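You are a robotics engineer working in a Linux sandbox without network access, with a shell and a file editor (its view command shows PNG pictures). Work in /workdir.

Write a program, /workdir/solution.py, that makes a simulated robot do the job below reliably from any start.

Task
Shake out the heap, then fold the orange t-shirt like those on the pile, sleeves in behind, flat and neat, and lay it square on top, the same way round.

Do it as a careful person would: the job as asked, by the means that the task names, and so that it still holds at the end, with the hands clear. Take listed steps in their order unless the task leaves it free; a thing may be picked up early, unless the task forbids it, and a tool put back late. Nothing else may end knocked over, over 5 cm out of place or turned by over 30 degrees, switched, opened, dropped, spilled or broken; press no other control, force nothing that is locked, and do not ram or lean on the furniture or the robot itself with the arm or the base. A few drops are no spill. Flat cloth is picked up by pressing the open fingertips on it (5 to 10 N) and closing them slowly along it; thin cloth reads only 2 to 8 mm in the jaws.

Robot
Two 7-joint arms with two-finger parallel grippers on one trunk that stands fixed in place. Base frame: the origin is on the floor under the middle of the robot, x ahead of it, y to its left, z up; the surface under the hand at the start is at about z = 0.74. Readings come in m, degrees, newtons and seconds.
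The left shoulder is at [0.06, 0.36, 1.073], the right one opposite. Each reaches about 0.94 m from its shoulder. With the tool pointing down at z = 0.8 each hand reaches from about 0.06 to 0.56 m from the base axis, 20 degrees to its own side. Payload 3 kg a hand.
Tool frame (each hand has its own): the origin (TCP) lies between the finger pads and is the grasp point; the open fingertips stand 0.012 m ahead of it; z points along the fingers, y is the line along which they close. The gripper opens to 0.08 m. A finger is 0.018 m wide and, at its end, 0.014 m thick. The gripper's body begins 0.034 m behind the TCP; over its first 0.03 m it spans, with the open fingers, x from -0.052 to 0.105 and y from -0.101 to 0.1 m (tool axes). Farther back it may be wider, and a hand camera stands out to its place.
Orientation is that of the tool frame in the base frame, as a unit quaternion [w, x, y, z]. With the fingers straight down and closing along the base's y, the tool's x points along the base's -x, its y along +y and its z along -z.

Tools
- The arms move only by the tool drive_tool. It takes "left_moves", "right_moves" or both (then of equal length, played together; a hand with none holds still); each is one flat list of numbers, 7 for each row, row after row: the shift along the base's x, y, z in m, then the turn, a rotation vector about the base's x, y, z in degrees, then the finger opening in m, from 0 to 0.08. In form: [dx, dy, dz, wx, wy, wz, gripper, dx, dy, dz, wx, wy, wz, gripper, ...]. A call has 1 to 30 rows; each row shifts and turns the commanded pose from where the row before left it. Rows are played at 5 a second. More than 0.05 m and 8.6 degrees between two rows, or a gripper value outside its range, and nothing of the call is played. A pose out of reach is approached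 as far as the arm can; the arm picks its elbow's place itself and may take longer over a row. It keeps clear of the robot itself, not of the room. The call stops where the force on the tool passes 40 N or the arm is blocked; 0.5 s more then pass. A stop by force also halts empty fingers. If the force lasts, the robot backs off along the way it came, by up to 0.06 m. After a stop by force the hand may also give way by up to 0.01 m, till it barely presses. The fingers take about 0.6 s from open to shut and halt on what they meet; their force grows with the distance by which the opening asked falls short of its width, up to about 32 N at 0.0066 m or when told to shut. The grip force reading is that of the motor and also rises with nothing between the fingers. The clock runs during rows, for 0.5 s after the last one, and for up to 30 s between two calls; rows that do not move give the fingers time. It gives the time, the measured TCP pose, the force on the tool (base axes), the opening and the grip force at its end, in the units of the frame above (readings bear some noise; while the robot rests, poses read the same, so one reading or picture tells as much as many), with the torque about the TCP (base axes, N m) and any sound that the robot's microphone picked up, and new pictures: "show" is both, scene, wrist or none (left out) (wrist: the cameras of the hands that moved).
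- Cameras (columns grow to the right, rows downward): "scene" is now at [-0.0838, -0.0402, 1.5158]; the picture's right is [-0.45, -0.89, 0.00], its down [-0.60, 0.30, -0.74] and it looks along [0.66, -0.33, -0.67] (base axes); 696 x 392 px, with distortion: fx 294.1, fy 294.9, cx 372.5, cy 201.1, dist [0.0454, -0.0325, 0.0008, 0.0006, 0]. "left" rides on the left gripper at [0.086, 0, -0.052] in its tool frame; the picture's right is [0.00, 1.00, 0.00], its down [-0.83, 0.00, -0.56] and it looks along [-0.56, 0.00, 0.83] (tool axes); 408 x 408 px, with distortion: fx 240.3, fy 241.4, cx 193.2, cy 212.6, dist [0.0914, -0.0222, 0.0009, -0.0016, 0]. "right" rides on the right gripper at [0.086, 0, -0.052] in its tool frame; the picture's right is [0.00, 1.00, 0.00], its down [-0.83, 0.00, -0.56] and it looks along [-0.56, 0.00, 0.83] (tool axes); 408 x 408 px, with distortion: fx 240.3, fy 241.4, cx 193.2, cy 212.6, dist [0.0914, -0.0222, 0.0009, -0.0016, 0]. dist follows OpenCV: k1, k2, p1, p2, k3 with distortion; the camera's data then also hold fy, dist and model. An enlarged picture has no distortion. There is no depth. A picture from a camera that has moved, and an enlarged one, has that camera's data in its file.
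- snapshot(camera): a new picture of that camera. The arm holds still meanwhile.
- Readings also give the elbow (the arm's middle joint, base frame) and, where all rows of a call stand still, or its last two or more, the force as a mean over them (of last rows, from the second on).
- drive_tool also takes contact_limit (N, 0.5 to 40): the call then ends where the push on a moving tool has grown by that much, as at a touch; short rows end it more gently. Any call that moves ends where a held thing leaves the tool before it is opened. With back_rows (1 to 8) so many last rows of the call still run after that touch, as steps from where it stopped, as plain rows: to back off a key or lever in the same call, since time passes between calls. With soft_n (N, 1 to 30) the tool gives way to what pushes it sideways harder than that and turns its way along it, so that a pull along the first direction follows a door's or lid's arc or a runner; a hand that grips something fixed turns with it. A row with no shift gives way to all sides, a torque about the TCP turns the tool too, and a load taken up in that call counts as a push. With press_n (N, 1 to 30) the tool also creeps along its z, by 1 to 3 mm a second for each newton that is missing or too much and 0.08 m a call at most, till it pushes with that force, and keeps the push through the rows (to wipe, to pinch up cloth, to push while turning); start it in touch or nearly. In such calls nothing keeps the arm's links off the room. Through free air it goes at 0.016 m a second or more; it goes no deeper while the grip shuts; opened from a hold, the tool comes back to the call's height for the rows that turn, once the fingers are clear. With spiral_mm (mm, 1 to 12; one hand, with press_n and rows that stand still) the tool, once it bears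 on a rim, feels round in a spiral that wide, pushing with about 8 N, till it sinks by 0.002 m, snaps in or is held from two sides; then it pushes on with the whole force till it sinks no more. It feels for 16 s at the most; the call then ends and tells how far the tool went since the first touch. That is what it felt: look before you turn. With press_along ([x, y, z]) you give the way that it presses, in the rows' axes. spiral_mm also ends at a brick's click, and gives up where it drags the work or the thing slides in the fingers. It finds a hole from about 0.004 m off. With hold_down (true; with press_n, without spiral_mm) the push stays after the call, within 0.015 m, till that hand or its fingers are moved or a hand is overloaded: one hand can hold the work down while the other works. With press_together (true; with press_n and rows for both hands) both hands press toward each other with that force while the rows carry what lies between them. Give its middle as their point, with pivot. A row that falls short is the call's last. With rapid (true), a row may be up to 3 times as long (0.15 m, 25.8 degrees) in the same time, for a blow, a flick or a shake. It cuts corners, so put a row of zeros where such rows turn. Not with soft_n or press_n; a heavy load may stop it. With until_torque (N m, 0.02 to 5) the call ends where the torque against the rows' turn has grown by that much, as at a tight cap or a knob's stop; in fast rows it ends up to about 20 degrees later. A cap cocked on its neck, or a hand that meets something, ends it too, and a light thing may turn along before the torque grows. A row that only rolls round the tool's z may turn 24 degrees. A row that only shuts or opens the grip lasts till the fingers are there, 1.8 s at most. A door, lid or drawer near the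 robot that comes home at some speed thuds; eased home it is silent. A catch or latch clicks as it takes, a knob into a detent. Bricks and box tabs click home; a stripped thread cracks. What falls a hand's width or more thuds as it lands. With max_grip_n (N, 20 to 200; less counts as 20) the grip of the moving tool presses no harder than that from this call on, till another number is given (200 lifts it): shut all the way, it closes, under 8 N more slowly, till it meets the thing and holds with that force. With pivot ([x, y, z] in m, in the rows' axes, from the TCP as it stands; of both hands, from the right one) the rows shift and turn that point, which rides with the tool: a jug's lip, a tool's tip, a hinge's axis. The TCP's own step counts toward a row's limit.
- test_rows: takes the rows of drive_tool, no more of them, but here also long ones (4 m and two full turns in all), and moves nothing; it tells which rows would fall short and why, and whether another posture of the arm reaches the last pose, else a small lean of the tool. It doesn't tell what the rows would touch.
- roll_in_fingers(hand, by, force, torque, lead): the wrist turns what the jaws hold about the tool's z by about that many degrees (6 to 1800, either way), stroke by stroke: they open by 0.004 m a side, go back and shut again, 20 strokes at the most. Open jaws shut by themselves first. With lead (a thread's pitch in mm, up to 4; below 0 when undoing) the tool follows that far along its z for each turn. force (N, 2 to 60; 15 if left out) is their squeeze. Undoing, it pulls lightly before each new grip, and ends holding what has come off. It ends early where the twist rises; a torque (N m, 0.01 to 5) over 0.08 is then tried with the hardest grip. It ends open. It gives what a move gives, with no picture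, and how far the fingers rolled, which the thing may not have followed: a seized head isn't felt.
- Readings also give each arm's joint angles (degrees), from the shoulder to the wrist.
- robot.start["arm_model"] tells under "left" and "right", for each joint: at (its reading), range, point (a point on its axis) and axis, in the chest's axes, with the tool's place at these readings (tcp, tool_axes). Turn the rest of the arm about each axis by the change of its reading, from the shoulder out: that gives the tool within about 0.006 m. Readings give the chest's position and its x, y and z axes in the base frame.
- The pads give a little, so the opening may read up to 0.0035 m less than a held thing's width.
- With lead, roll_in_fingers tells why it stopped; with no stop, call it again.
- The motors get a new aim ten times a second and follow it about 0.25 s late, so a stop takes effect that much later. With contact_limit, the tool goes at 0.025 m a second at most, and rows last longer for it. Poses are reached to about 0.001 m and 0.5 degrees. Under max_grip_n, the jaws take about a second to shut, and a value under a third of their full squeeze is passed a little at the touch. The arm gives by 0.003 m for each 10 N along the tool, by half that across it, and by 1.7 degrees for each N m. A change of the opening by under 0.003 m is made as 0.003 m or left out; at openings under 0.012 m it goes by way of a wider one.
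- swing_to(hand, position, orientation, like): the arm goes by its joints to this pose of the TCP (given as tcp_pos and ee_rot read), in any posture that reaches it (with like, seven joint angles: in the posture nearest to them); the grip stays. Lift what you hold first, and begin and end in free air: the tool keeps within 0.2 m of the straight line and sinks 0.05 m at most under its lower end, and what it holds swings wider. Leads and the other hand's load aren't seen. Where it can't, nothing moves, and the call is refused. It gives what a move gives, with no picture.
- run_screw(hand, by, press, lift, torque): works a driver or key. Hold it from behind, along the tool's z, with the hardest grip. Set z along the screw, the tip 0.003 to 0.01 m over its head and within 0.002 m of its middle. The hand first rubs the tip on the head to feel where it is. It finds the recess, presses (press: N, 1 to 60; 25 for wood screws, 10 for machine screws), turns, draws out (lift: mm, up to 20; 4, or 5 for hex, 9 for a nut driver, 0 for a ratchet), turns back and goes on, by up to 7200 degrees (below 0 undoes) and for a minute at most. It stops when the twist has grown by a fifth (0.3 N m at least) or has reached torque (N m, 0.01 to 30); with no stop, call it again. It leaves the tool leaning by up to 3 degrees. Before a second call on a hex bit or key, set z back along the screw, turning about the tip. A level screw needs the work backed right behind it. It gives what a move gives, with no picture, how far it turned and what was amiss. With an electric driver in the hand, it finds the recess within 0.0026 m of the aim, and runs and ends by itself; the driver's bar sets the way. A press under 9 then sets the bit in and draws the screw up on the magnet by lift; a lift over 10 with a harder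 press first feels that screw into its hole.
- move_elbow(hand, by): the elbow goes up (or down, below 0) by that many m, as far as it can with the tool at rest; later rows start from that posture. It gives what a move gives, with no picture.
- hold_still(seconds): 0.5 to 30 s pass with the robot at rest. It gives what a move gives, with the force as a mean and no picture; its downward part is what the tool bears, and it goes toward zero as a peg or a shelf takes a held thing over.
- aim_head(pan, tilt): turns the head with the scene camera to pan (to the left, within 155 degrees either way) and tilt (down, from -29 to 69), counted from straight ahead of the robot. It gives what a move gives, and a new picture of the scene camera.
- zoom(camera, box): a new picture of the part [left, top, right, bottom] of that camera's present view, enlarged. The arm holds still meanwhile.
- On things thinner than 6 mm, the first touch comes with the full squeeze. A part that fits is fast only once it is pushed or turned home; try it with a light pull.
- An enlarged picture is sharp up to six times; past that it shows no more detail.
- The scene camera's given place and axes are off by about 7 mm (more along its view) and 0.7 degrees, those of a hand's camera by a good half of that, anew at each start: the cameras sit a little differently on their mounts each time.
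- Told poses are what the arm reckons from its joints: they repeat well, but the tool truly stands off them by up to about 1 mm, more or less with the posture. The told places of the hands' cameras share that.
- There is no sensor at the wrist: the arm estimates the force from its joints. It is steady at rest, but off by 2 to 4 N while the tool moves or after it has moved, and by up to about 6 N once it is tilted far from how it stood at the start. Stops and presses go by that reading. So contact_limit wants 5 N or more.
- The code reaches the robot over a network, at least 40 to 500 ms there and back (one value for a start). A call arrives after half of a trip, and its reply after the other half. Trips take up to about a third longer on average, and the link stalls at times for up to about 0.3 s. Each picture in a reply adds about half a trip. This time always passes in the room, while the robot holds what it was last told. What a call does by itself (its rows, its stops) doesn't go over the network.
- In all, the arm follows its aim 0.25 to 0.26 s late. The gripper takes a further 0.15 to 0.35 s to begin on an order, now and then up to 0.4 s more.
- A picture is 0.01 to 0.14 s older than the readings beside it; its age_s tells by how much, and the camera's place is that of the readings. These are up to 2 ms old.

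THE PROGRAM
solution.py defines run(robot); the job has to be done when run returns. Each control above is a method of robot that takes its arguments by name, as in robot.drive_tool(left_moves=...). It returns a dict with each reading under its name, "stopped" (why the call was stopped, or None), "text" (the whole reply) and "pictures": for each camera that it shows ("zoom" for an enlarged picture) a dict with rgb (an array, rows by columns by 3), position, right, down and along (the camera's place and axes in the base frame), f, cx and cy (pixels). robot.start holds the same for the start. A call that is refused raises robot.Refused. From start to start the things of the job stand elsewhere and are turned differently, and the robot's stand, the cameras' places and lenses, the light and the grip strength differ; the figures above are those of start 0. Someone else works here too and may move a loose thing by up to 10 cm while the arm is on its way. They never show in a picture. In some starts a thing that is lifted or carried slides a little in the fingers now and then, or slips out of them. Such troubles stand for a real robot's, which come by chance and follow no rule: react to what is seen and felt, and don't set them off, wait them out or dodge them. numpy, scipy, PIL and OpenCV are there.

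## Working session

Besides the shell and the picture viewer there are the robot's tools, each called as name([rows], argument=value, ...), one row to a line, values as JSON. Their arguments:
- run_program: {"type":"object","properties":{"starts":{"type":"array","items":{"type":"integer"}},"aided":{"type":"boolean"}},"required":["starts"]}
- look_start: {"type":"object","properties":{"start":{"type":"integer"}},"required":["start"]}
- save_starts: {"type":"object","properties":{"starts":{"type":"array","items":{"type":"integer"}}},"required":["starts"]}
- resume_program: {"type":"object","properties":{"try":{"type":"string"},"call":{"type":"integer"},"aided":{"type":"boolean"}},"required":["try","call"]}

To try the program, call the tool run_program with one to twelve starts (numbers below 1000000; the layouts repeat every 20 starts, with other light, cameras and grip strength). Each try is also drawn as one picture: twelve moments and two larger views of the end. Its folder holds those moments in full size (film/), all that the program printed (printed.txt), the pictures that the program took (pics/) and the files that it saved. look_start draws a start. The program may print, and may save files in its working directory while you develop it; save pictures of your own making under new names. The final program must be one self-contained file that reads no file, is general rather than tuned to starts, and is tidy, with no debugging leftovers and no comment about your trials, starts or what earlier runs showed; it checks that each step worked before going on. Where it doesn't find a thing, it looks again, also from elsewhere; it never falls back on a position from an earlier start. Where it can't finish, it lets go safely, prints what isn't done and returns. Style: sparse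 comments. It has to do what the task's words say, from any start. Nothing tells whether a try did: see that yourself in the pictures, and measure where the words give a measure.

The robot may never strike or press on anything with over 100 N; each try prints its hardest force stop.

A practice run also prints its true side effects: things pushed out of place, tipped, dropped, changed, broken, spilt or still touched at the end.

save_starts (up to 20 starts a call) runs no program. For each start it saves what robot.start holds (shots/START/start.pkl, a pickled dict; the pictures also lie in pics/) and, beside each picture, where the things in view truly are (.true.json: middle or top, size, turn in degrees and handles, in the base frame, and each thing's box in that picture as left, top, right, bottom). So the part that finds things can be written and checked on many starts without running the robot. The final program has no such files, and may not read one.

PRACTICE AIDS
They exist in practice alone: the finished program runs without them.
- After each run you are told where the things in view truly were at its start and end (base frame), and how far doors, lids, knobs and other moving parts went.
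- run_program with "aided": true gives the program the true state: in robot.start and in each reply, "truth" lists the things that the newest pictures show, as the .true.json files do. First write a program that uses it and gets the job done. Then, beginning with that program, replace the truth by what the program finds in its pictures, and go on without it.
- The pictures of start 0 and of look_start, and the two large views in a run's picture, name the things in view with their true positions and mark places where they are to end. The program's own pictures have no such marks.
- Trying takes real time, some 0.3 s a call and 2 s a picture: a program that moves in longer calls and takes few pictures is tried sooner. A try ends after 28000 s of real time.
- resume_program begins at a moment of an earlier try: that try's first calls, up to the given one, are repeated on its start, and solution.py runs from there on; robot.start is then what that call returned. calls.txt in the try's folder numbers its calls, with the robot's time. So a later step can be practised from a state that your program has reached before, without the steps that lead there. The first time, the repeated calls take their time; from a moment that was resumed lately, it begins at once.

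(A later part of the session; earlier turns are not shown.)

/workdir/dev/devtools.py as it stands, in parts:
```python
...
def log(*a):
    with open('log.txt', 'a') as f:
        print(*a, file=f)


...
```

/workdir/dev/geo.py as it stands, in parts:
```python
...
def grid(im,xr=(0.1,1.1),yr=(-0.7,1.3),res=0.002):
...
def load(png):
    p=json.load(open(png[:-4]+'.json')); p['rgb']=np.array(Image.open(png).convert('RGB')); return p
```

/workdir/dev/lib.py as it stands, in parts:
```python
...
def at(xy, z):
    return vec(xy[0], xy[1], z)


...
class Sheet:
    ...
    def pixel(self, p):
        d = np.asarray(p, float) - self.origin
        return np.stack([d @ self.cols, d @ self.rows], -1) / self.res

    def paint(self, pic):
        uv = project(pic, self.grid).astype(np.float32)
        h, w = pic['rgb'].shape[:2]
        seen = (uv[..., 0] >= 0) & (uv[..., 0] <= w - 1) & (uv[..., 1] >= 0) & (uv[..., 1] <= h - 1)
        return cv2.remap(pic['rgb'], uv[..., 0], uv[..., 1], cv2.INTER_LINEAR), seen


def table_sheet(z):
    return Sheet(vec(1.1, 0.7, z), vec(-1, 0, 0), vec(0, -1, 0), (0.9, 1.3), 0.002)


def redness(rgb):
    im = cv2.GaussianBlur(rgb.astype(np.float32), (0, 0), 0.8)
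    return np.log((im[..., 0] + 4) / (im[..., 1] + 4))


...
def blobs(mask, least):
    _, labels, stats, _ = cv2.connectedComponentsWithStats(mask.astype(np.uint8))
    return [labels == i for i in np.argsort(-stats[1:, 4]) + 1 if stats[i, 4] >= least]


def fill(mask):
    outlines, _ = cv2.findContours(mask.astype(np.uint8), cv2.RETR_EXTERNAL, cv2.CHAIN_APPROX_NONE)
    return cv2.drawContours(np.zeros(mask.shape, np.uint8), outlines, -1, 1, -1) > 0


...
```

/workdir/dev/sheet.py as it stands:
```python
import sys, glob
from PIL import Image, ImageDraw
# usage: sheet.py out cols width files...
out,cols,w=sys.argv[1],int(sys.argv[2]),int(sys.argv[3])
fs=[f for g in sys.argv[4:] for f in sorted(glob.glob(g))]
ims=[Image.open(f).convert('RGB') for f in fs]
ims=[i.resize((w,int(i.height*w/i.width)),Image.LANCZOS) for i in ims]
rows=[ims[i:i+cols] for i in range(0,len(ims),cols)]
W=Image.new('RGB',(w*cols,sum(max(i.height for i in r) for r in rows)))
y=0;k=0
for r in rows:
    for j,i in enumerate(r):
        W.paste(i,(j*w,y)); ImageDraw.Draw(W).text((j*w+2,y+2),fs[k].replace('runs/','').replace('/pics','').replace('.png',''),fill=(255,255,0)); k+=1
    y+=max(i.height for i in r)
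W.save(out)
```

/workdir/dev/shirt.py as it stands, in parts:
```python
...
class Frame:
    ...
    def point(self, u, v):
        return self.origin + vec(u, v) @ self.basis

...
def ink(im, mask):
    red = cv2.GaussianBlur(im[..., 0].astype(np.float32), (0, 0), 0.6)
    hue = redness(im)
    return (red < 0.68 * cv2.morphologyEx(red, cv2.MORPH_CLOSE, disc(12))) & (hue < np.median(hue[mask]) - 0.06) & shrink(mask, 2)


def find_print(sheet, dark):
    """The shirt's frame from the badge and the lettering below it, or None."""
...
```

```bash
cd /workdir; for s in 0 2 8 9; do echo == $s; grep -E "^hem |halved: f|RETRY|stopped|  short|placed|Error|STACK|RESULT" runs/021_start$s/log.txt | sed "s/'own_corners.*'neck'/neck/" | cut -c1-190; done; for s in 11 13 15 16; do echo == $s; grep -E "tail:|pinched|^collar|RETRY|stopped|  short|Error|STACK|RESULT" runs/021_start$s/log.txt | sed "s/'own_corners.*'neck'/neck/" | cut -c1-170; done; python3 dev/sheet.py /tmp/a.png 6 290 'runs/021_start[0289]/v*_final.png' 'runs/021_start1[36]/v*_final.png'
```

```text
== 0
hem 0.686 skew -0.002
halved: fold 0.376 half 0.376 by hem 0.373 skew -0.004 badge 0.004 turn -2.1
[155.5] placed: l [0.696, 0.243, 0.815] o=0.0071 r [0.416, 0.268, 0.816] o=0.0071
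STACK edges [0.146 0.188 0.142 0.178] print [0.0, -0.013, -0.783] h [0.014 0.024 0.042] bumps 3 None None
STACK edges [0.148 0.188 0.142 0.178] print [0.001, -0.014, -0.596] h [0.01  0.024 0.032] bumps 1 None None
STACK edges [0.146 0.188 0.142 0.178] print [0.001, -0.013, -0.162] h [0.01  0.024 0.032] bumps 0 None None
RESULT {'corners': [[-0.132, -0.176], [-0.141, 0.15], [0.141, 0.15], [0.122, -0.176]], neck: [-0.006, 0.167]} top 0.037
== 2
hem 0.694 skew 0.002
halved: fold 0.392 half 0.368 by hem 0.381 skew -0.008 badge 0.01 turn -1.9
[168.6] placed: l [0.67, 0.222, 0.814] o=0.0056 r [0.407, 0.266, 0.814] o=0.0063
STACK edges [0.15 0.2  0.14 0.17] print [-0.007, -0.034, 2.256] h [0.01  0.022 0.038] bumps 2 the shirt does not lie square on the pile None
[190.0] RETRY the shirt does not lie square on the pile: l [0.35, 0.8, 1.04] o=0.0356 r [0.45, -0.58, 1.04] o=0.0353
RESULT {'corners': [[-0.146, -0.189], [-0.138, 0.154], [0.127, 0.147], [0.121, -0.203]], neck: [-0.005, 0.158]} top 0.045
== 8
hem 0.684 skew 0.006
halved: fold 0.376 half 0.376 by hem 0.375 skew 0.006 badge 0.002 turn -1.9
[161.0] placed: l [0.711, 0.284, 0.814] o=0.0065 r [0.433, 0.26, 0.814] o=0.0059
STACK edges [0.146 0.176 0.142 0.176] print [0.007, -0.008, -1.786] h [0.012 0.026 0.042] bumps 4 None None
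STACK edges [0.146 0.176 0.146 0.176] print [0.008, -0.008, -1.602] h [0.008 0.024 0.034] bumps 2 None None
STACK edges [0.146 0.178 0.148 0.176] print [0.008, -0.008, -1.92] h [0.008 0.024 0.032] bumps 0 None None
RESULT {'corners': [[0.148, -0.142], [-0.128, -0.176], [-0.148, 0.154], [0.111, 0.169]], neck: [-0.005, 0.163]} top 0.036
== 9
hem 0.704 skew 0.01
halved: fold 0.398 half 0.368 by hem 0.377 skew 0.004 badge -0.006 turn 0.4
[171.6] placed: l [0.701, 0.284, 0.814] o=0.0079 r [0.423, 0.258, 0.814] o=0.0072
STACK edges [0.15  0.178 0.142 0.182] print [0.0, -0.016, -0.457] h [0.014 0.022 0.038] bumps 4 None None
STACK edges [0.15  0.178 0.142 0.182] print [0.001, -0.016, -0.344] h [0.012 0.022 0.034] bumps 2 None None
STACK edges [0.15  0.176 0.144 0.182] print [0.001, -0.016, -0.566] h [0.01  0.02  0.032] bumps 1 None None
RESULT {'corners': [[0.121, -0.174], [-0.132, -0.178], [-0.148, 0.156], [0.13, 0.167]], neck: [-0.003, 0.169]} top 0.038
== 11
[24.1] pinched: l [0.45, 0.579, 1.04] o=0.08 r [0.66, -0.208, 0.786] o=0.0101
[37.7] tail: l [0.45, 0.579, 1.04] o=0.08 r [0.69, -0.21, 1.31] o=0.0094
[45.3] tail: l [0.45, 0.579, 1.04] o=0.08 r [0.692, -0.209, 1.17] o=0.009
[52.8] tail: l [0.45, 0.579, 1.04] o=0.08 r [0.692, -0.208, 1.03] o=0.009
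[52.8] RETRY no end of the shirt lies on the table: l [0.45, 0.579, 1.04] o=0.08 r [0.692, -0.208, 1.03] o=0.009
[79.4] pinched: l [0.45, 0.58, 1.04] o=0.08 r [0.434, -0.19, 0.762] o=0.0043
[92.5] tail: l [0.45, 0.58, 1.04] o=0.08 r [0.691, -0.209, 1.31] o=0.0039
[100.2] tail: l [0.45, 0.58, 1.04] o=0.08 r [0.692, -0.209, 1.169] o=0.0039
[107.7] tail: l [0.45, 0.58, 1.04] o=0.08 r [0.692, -0.208, 1.03] o=0.0039
[121.4] pinched: l [0.579, -0.067, 0.754] o=0.0047 r [0.692, -0.208, 1.03] o=0.0039
  short left [0.6   0.111 1.38 ] [ 0.5773 -0.0659  0.9514] [14.1, 31.6, 29.8, 96.8, -18.4, 56.6, -0.7]
  short right [ 0.6   -0.231  1.38 ] [ 0.6921 -0.2082  1.0295] [5.7, 19.9, 8.9, 98.1, -3.4, 62.4, -29.5]
[124.0] RETRY an arm was stopped on its way: l [0.577, -0.066, 0.951] o=0.0047 r [0.692, -0.208, 1.03] o=0.0039
RESULT {'corners': [[-0.43, -0.027], [-0.596, 0.037], [-0.559, 0.189], [-0.397, 0.182]], neck: [-0.442, 0.013]} top 0.264
== 13
[26.6] pinched: l [0.45, 0.58, 1.041] o=0.0799 r [0.684, -0.145, 0.78] o=0.0072
[40.1] tail: l [0.45, 0.58, 1.041] o=0.0799 r [0.691, -0.192, 1.311] o=0.0067
[48.4] tail: l [0.45, 0.58, 1.041] o=0.0799 r [0.692, -0.192, 1.172] o=0.0067
[56.6] tail: l [0.45, 0.58, 1.04] o=0.0799 r [0.691, -0.192, 1.031] o=0.0067
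[65.4] pinched: l [0.494, -0.137, 0.756] o=0.0056 r [0.691, -0.192, 1.031] o=0.0067
  short left [0.6   0.118 1.381] [ 0.4932 -0.1349  0.9388] [30.7, 28.7, 20.5, 100.5, -11.8, 53.4, 49.1]
  short right [ 0.6   -0.238  1.381] [ 0.6912 -0.1923  1.0311] [9.1, 20.3, 6.6, 97.1, -2.5, 62.9, -28.7]
[67.9] RETRY an arm was stopped on its way: l [0.493, -0.135, 0.939] o=0.0056 r [0.691, -0.192, 1.031] o=0.0067
[104.1] pinched: l [0.45, 0.58, 1.041] o=0.0797 r [0.536, 0.043, 0.755] o=0.0088
[117.8] tail: l [0.45, 0.58, 1.041] o=0.0797 r [0.691, -0.194, 1.312] o=0.0052
[126.6] pinched: l [0.497, -0.106, 0.757] o=0.0049 r [0.692, -0.193, 1.311] o=0.0052
collar [0.528 0.257] 268 0.005 badge 0
[161.9] pinched: l [0.381, 0.168, 0.815] o=0.0041 r [0.722, -0.139, 0.754] o=0.0029
[179.3] tail: l [0.45, 0.579, 1.041] o=0.0499 r [0.692, -0.193, 1.311] o=0.0029
[192.3] pinched: l [0.521, -0.009, 0.754] o=0.0038 r [0.692, -0.193, 1.31] o=0.0029
collar [ 0.698 -0.16 ] 138 0.0016 badge 869
collar [ 0.7   -0.162] 140 0.0033 0.0017
[233.4] pinched: l [0.772, 0.038, 0.755] o=0.0023 r [0.515, -0.264, 0.754] o=0.0034
[275.9] pinched: l [0.668, -0.151, 0.758] o=0.0083 r [0.417, -0.143, 0.758] o=0.007
STACK edges [0.158 0.188 0.142 0.17 ] print [-0.004, -0.027, 0.26] h [0.01  0.026 0.058] bumps 5 None the shirt does not lie flat
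STACK edges [0.16  0.19  0.142 0.17 ] print [-0.004, -0.028, -0.338] h [0.008 0.022 0.038] bumps 3 None None
STACK edges [0.16  0.192 0.142 0.17 ] print [-0.004, -0.028, -0.281] h [0.008 0.022 0.036] bumps 1 None None
RESULT {'corners': [[0.145, -0.15], [-0.129, -0.191], [-0.147, 0.13], [0.143, 0.129]], neck: [0.003, 0.153]} top 0.046
== 15
[24.8] pinched: l [0.449, 0.582, 1.04] o=0.0801 r [0.621, -0.188, 0.78] o=0.008
[37.7] tail: l [0.45, 0.581, 1.04] o=0.0801 r [0.691, -0.201, 1.31] o=0.0073
[44.8] tail: l [0.449, 0.581, 1.04] o=0.0801 r [0.691, -0.202, 1.171] o=0.0073
[52.1] tail: l [0.45, 0.581, 1.04] o=0.0801 r [0.692, -0.202, 1.031] o=0.0073
[52.1] RETRY no end of the shirt lies on the table: l [0.45, 0.581, 1.04] o=0.0801 r [0.692, -0.202, 1.031] o=0.0073
[77.7] pinched: l [0.45, 0.58, 1.041] o=0.0801 r [0.471, -0.217, 0.762] o=0.0088
[90.5] tail: l [0.45, 0.58, 1.041] o=0.0801 r [0.692, -0.203, 1.311] o=0.0077
[97.7] tail: l [0.45, 0.58, 1.041] o=0.0801 r [0.691, -0.201, 1.171] o=0.0077
[104.8] tail: l [0.45, 0.58, 1.041] o=0.0801 r [0.692, -0.201, 1.032] o=0.0077
[104.8] RETRY no end of the shirt lies on the table: l [0.45, 0.58, 1.041] o=0.0801 r [0.692, -0.201, 1.032] o=0.0077
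RESULT {'corners': [[-0.557, -0.1], [-0.69, 0.054], [-0.545, 0.168], [-0.464, 0.027]], neck: [-0.54, 0.02]} top 0.276
== 16
[27.5] pinched: l [0.45, 0.58, 1.04] o=0.08 r [0.622, -0.193, 0.785] o=0.0083
[41.2] tail: l [0.45, 0.58, 1.04] o=0.08 r [0.69, -0.235, 1.311] o=0.0078
[48.8] tail: l [0.45, 0.579, 1.04] o=0.08 r [0.69, -0.235, 1.171] o=0.0079
[56.5] tail: l [0.45, 0.58, 1.04] o=0.08 r [0.69, -0.234, 1.031] o=0.0078
[70.0] pinched: l [0.494, -0.123, 0.755] o=0.0042 r [0.69, -0.234, 1.031] o=0.0078
  short left [0.6   0.124 1.38 ] [ 0.4931 -0.1211  0.9758] [31.5, 23.6, 18.6, 101.9, -8.9, 56.1, 34.1]
  short right [ 0.6   -0.244  1.38 ] [ 0.69   -0.2342  1.0304] [15.7, 18.4, -5.0, 99.9, 1.9, 61.9, -34.8]
[72.6] RETRY an arm was stopped on its way: l [0.493, -0.121, 0.976] o=0.0042 r [0.69, -0.234, 1.03] o=0.0078
[109.6] pinched: l [0.45, 0.579, 1.04] o=0.08 r [0.722, 0.002, 0.754] o=0.0038
[123.7] tail: l [0.451, 0.58, 1.04] o=0.08 r [0.689, -0.236, 1.311] o=0.0039
[131.4] tail: l [0.451, 0.58, 1.04] o=0.08 r [0.69, -0.235, 1.17] o=0.0039
  stopped: stopped in row 6 (left hand): the held thing left the tool; the commanded pose is now the 
[145.4] pinched: l [0.444, -0.091, 0.756] o=0.0063 r [0.69, -0.236, 1.17] o=0.0039
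collar [0.646 0.031] 150 0.0041 badge 977
[189.9] pinched: l [0.379, 0.126, 0.815] o=0.0045 r [0.714, -0.155, 0.754] o=0.0022
[207.9] tail: l [0.45, 0.579, 1.039] o=0.0501 r [0.689, -0.235, 1.31] o=0.0022
[217.1] pinched: l [0.466, -0.045, 0.755] o=0.0045 r [0.689, -0.234, 1.31] o=0.0022
collar [ 0.695 -0.043] 149 0.0058 badge 0
[266.9] pinched: l [0.378, 0.296, 0.815] o=0.0039 r [0.741, -0.108, 0.754] o=0.003
[285.1] tail: l [0.45, 0.579, 1.04] o=0.0503 r [0.689, -0.235, 1.31] o=0.0029
[293.7] pinched: l [0.558, -0.033, 0.754] o=0.0034 r [0.689, -0.235, 1.31] o=0.0029
collar [ 0.701 -0.205] 138 0.0024 badge 960
collar [ 0.703 -0.204] 138 0.0148 0.0023
[333.5] pinched: l [0.789, 0.002, 0.756] o=0.0 r [0.505, -0.308, 0.755] o=0.003
[340.1] pinched: l [0.79, 0.001, 0.757] o=0.0017 r [0.504, -0.308, 0.764] o=0.003
[384.9] pinched: l [0.685, -0.186, 0.759] o=0.0068 r [0.423, -0.167, 0.76] o=0.0094
STACK edges [0.154 0.2   0.15  0.17 ] print [-0.008, -0.008, -0.103] h [0.014 0.028 0.058] bumps 5 None the shirt does not lie flat
STACK edges [0.156 0.2   0.15  0.172] print [-0.008, -0.008, -0.611] h [0.01  0.024 0.042] bumps 5 None None
STACK edges [0.156 0.202 0.15  0.172] print [-0.008, -0.008, 0.742] h [0.01  0.024 0.04 ] bumps 4 None None
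RESULT {'corners': [[0.126, -0.182], [-0.13, -0.173], [-0.119, 0.161], [0.139, 0.122]], neck: [0.005, 0.143]} top 0.046
```

View /tmp/a.png

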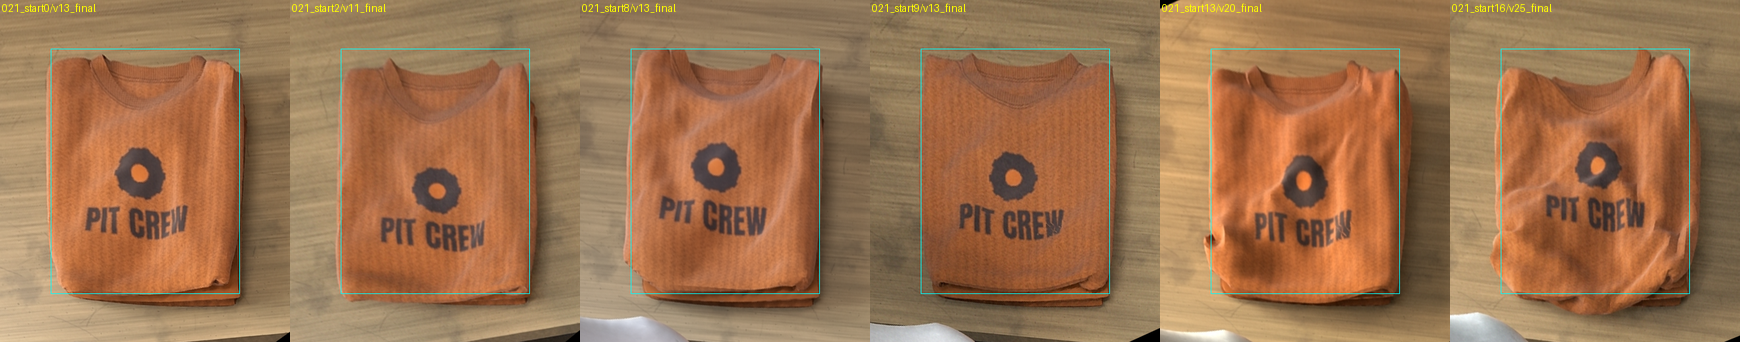

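```bash
cd /workdir; ls runs/021_start13/v* runs/021_start16/v* | sed 's/.*\///' | tr '\n' ' '; grep -E "^hem |halved: f|^short|placed|face" runs/021_start1[36]/log.txt | cut -c1-170; python3 dev/sheet.py /tmp/a.png 5 340 'runs/021_start13/v*_shoulder.png' 'runs/021_start13/v*_hem.png' 'runs/021_start13/v*_halving.png' 'runs/021_start13/v*_halved.png' 'runs/021_start13/v*_face.png' 'runs/021_start16/v*_shoulder.png' 'runs/021_start16/v*_hem.png' 'runs/021_start16/v*_halving.png' 'runs/021_start16/v*_halved.png' 'runs/021_start16/v*_face.png' 'runs/021_start0/v*_shoulder.png' 'runs/021_start0/v*_hem.png' 'runs/021_start0/v*_halving.png' 'runs/021_start0/v*_halved.png' 'runs/021_start0/v*_face.png'; python3 dev/sheet.py /tmp/b.png 6 280 'runs/021_start11/v0[1-8]*.png' 'runs/021_start15/v0[4-6]*.png' 'runs/021_start15/v09*.png' 'runs/021_start16/v0[4-9]*.png' 'runs/021_start16/v1[0-5]*.png'
```

```text
v01_heap.png v02_tail.png v03_tail.png v04_tail.png v05_heap.png v06_wrist.png v07_tail.png v08_diagonal.png v09_diagonal.png v10_tail.png v11_diagonal.png v12_shoulder.png v13_hem.png v14_halving.png v15_halved.png v16_face.png v20_final.png v01_heap.png v02_tail.png v03_tail.png v04_tail.png v05_heap.png v06_wrist.png v07_tail.png v08_tail.png v09_diagonal.png v10_diagonal.png v11_tail.png v12_diagonal.png v13_diagonal.png v14_tail.png v15_diagonal.png v16_shoulder.png v17_hem.png v18_halving.png v19_halving.png v20_halved.png v21_face.png v25_final.png runs/021_start13/log.txt:hem 0.688 skew 0.002
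runs/021_start13/log.txt:short -0.009
runs/021_start13/log.txt:halved: fold 0.392 half 0.368 by hem 0.387 skew -0.008 badge -0.004 turn -0.2
runs/021_start13/log.txt:[284.8] face: l [0.701, 0.005, 1.322] o=0.0079 r [0.498, -0.164, 1.322] o=0.0068
runs/021_start13/log.txt:[297.2] placed: l [0.713, 0.284, 0.815] o=0.0077 r [0.447, 0.255, 0.814] o=0.0067
runs/021_start16/log.txt:hem 0.704 skew 0.0
runs/021_start16/log.txt:short 0.009
runs/021_start16/log.txt:short 0.001
runs/021_start16/log.txt:halved: fold 0.4 half 0.391 by hem 0.379 skew -0.004 badge -0.001 turn -5.1
runs/021_start16/log.txt:[394.4] face: l [0.706, 0.008, 1.319] o=0.006 r [0.494, -0.168, 1.32] o=0.0086
runs/021_start16/log.txt:[407.4] placed: l [0.718, 0.247, 0.814] o=0.0046 r [0.441, 0.213, 0.814] o=0.007
```

View /tmp/a.png

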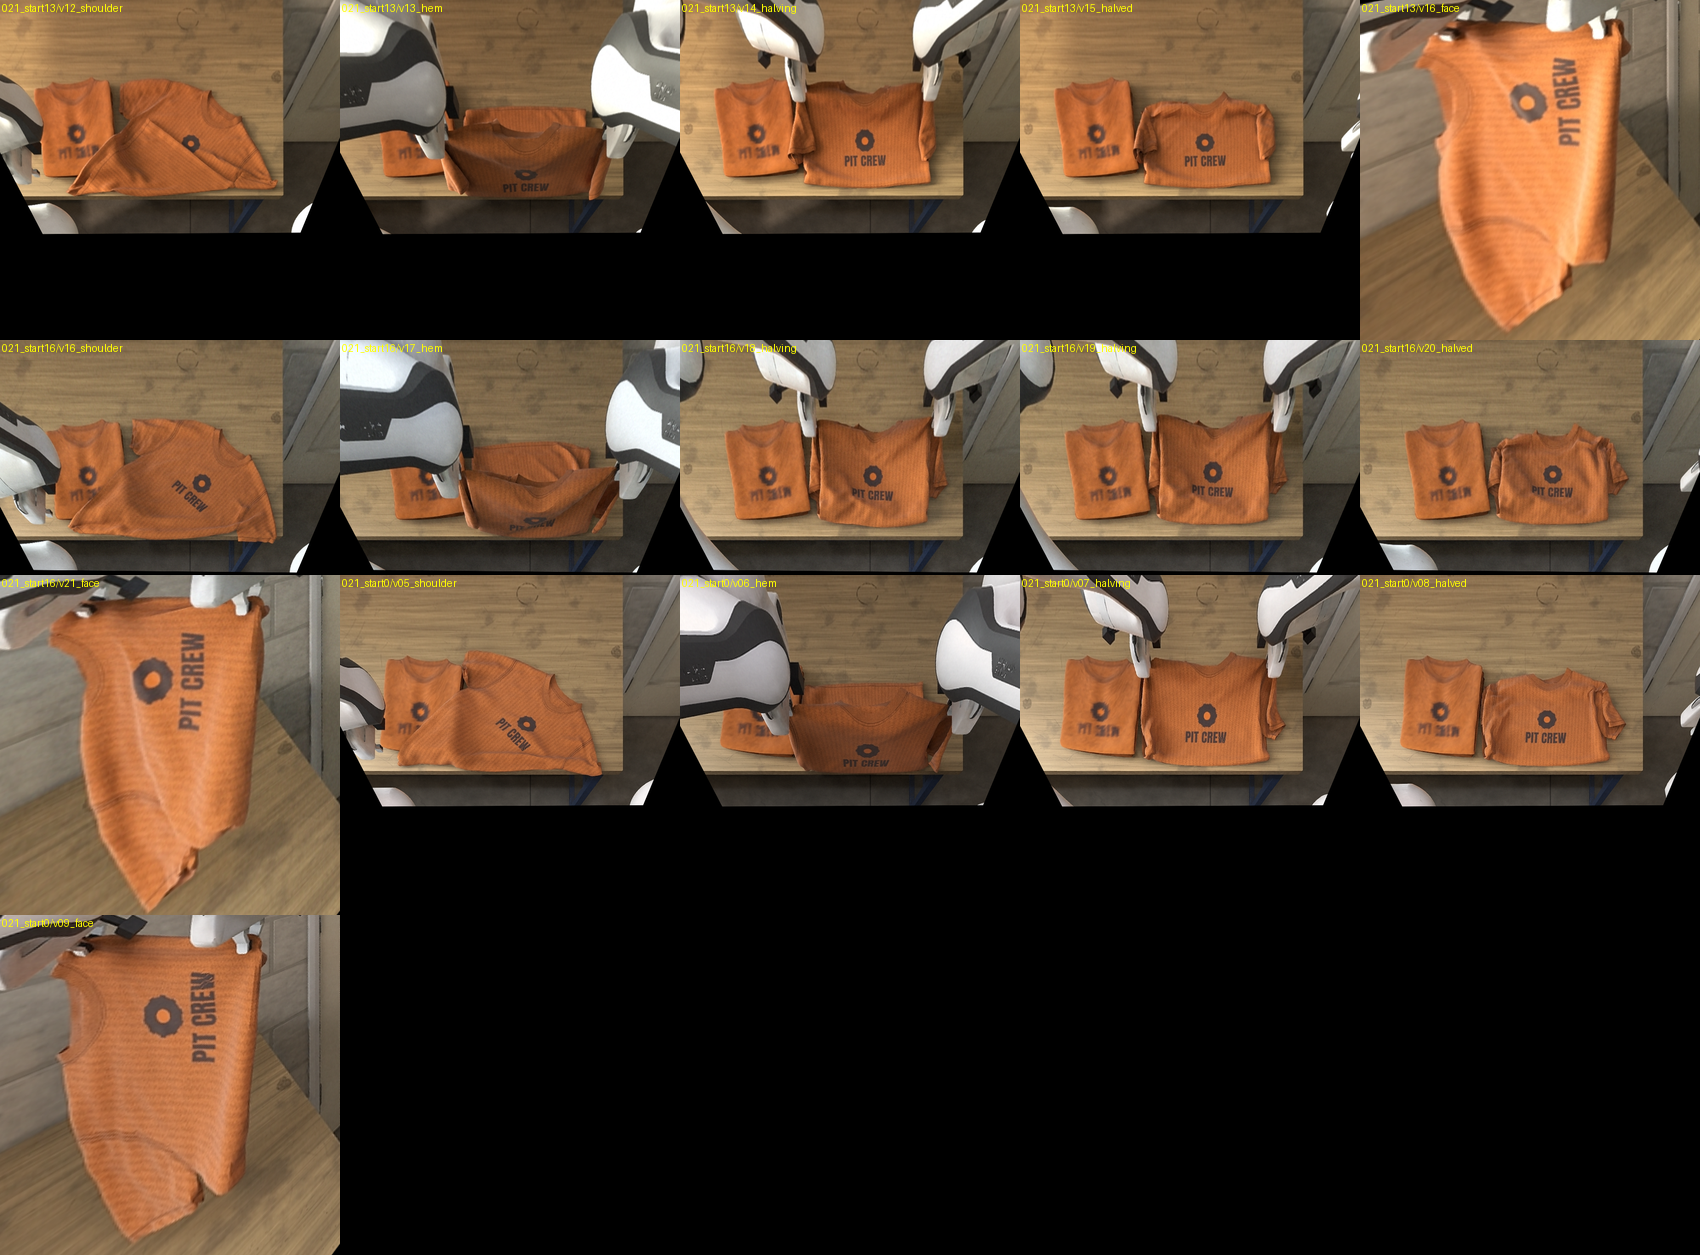

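View /tmp/b.png

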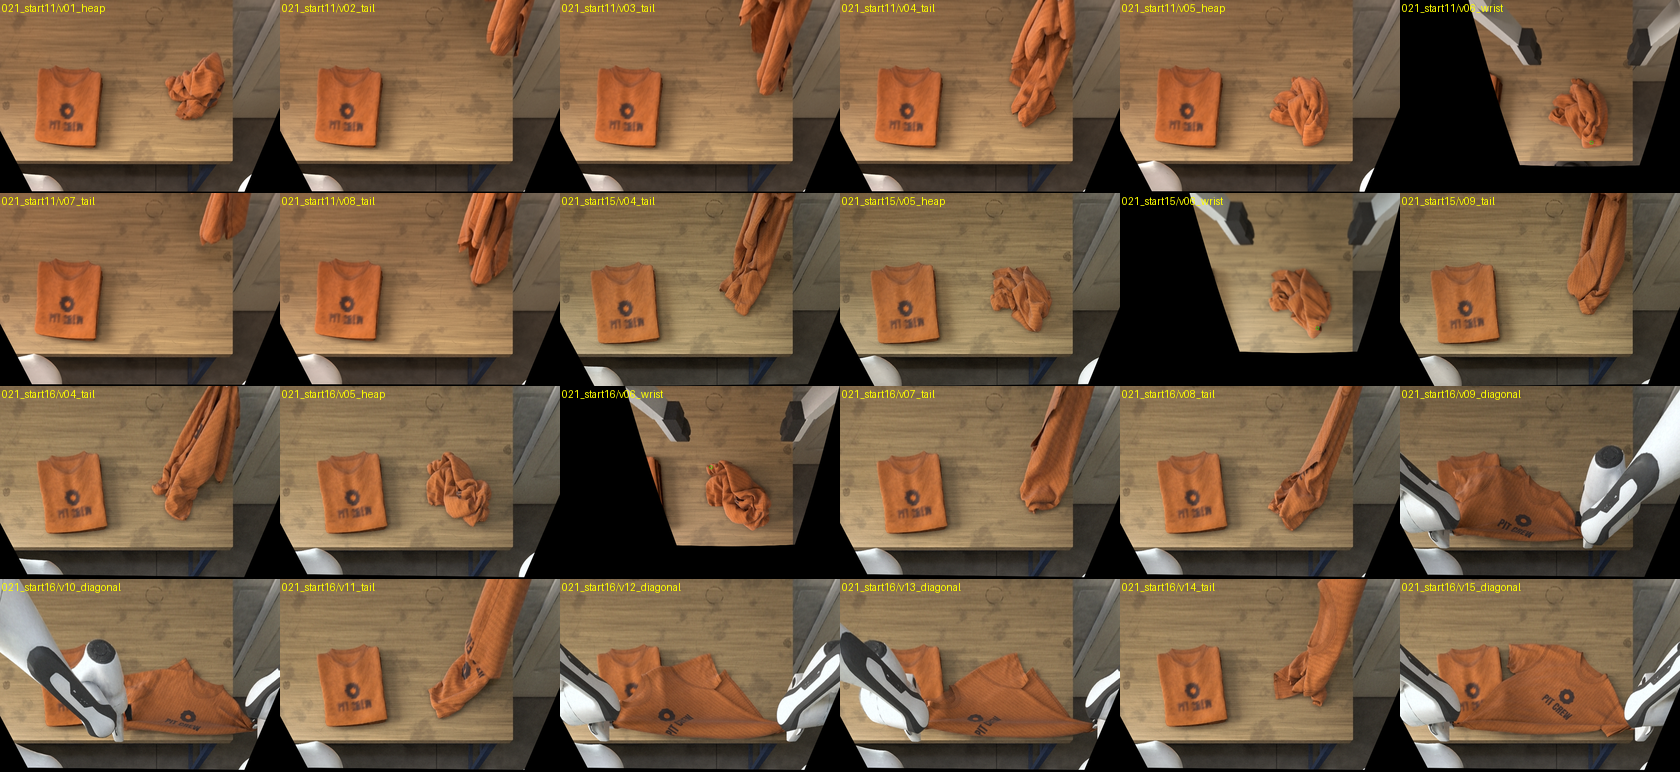

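```bash
cd /workdir; cat > /tmp/p.py <<'E'
import sys,glob,pickle,re; sys.path.insert(0,'/workdir')
import numpy as np, cv2, solution as S
np.set_printoptions(suppress=True); out=[]
for f in sorted(glob.glob('runs/017*/d*_halved.pkl')+glob.glob('runs/02*/d*_halved.pkl')):
    d=pickle.load(open(f,'rb')); sh=S.table_sheet(d['z']); im,seen=sh.paint(d['pic']); m=S.blobs(S.fill((S.redness(im)>d['wood']+0.18)&seen&~d['pile']),1000)[0]
    fr=S.find_print(sh,S.ink(im,m)); b=fr.point(0,S.BADGE_V); xy=sh.grid[...,:2]
    top=[xy[m&(abs(xy[...,1]-b[1]-u)<0.003)][:,0].max()-b[0] for u in (0.14,0.08,0.04,0,-0.04,-0.08,-0.14)]
    L=open(f[:f.rindex('/')]+'/log.txt').read()
    sh_=re.findall(r'hem: l .*?o=(\S+) .*?o=(\S+)',L)[-1]
    print(f[5:16],np.round(np.array(top)*1000).astype(int),sh_,re.findall(r'half (\S+) by hem (\S+)',L)[-1],re.findall(r"'neck': (\[.*?\])",L)[-1:])
    c=sh.pixel(S.at(b,d['z'])).astype(int); t=im[c[1]-115:c[1]-15,c[0]-130:c[0]+130,::-1].copy(); cv2.putText(t,f[5:16],(2,10),0,0.4,(255,255,255)); out.append(t)
while len(out)%5: out.append(out[0]*0)
cv2.imwrite('/tmp/a.png',np.vstack([np.hstack(out[i:i+5]) for i in range(0,len(out),5)]))
E
python3 /tmp/p.py
```

```text
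017_start1/ [157 181 163 163 161 177 157] ('0.0024', '0.003') ('0.366', '0.371') ['[-0.02, 0.146]']
017_start10 [154 174 166 156 158 192 180] ('0.0022', '0.0028') ('0.359', '0.373') ['[0.008, 0.134]']
017_start12 [155 173 161 159 157 181 171] ('0.0022', '0.0031') ('0.368', '0.371') ['[0.008, 0.147]']
017_start3/ [157 167 159 159 157 169 161] ('0.0026', '0.0031') ('0.37', '0.371') ['[0.009, 0.14]']
020_start14 [156 172 176 168 176 196 170] ('0.0031', '0.0025') ('0.377', '0.385') ['[-0.009, 0.19]']
020_start4/ [154 170 174 160 168 198 170] ('0.0032', '0.0032') ('0.387', '0.387') ['[-0.007, 0.188]']
020_start5/ [149 165 165 159 175 195 171] ('0.003', '0.003') ('0.382', '0.391') ['[-0.008, 0.187]']
020_start6/ [157 175 167 147 157 199 167] ('0.0024', '0.0028') ('0.38', '0.385') []
021_start0/ [157 169 165 153 165 197 169] ('0.0025', '0.0033') ('0.376', '0.373') ['[-0.006, 0.167]']
021_start13 [157 153 147 145 161 187 159] ('0.0023', '0.0032') ('0.368', '0.387') ['[0.003, 0.153]']
021_start16 [146 154 152 146 148 192 164] ('0.0016', '0.003') ('0.391', '0.379') ['[0.005, 0.143]']
021_start2/ [159 175 175 167 173 195 171] ('0.003', '0.0023') ('0.368', '0.381') ['[-0.005, 0.158]']
021_start8/ [163 179 173 151 159 197 163] ('0.002', '0.0029') ('0.376', '0.375') ['[-0.005, 0.163]']
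021_start9/ [169 177 161 161 171 197 163] ('0.0024', '0.0029') ('0.368', '0.377') ['[-0.003, 0.169]']
```

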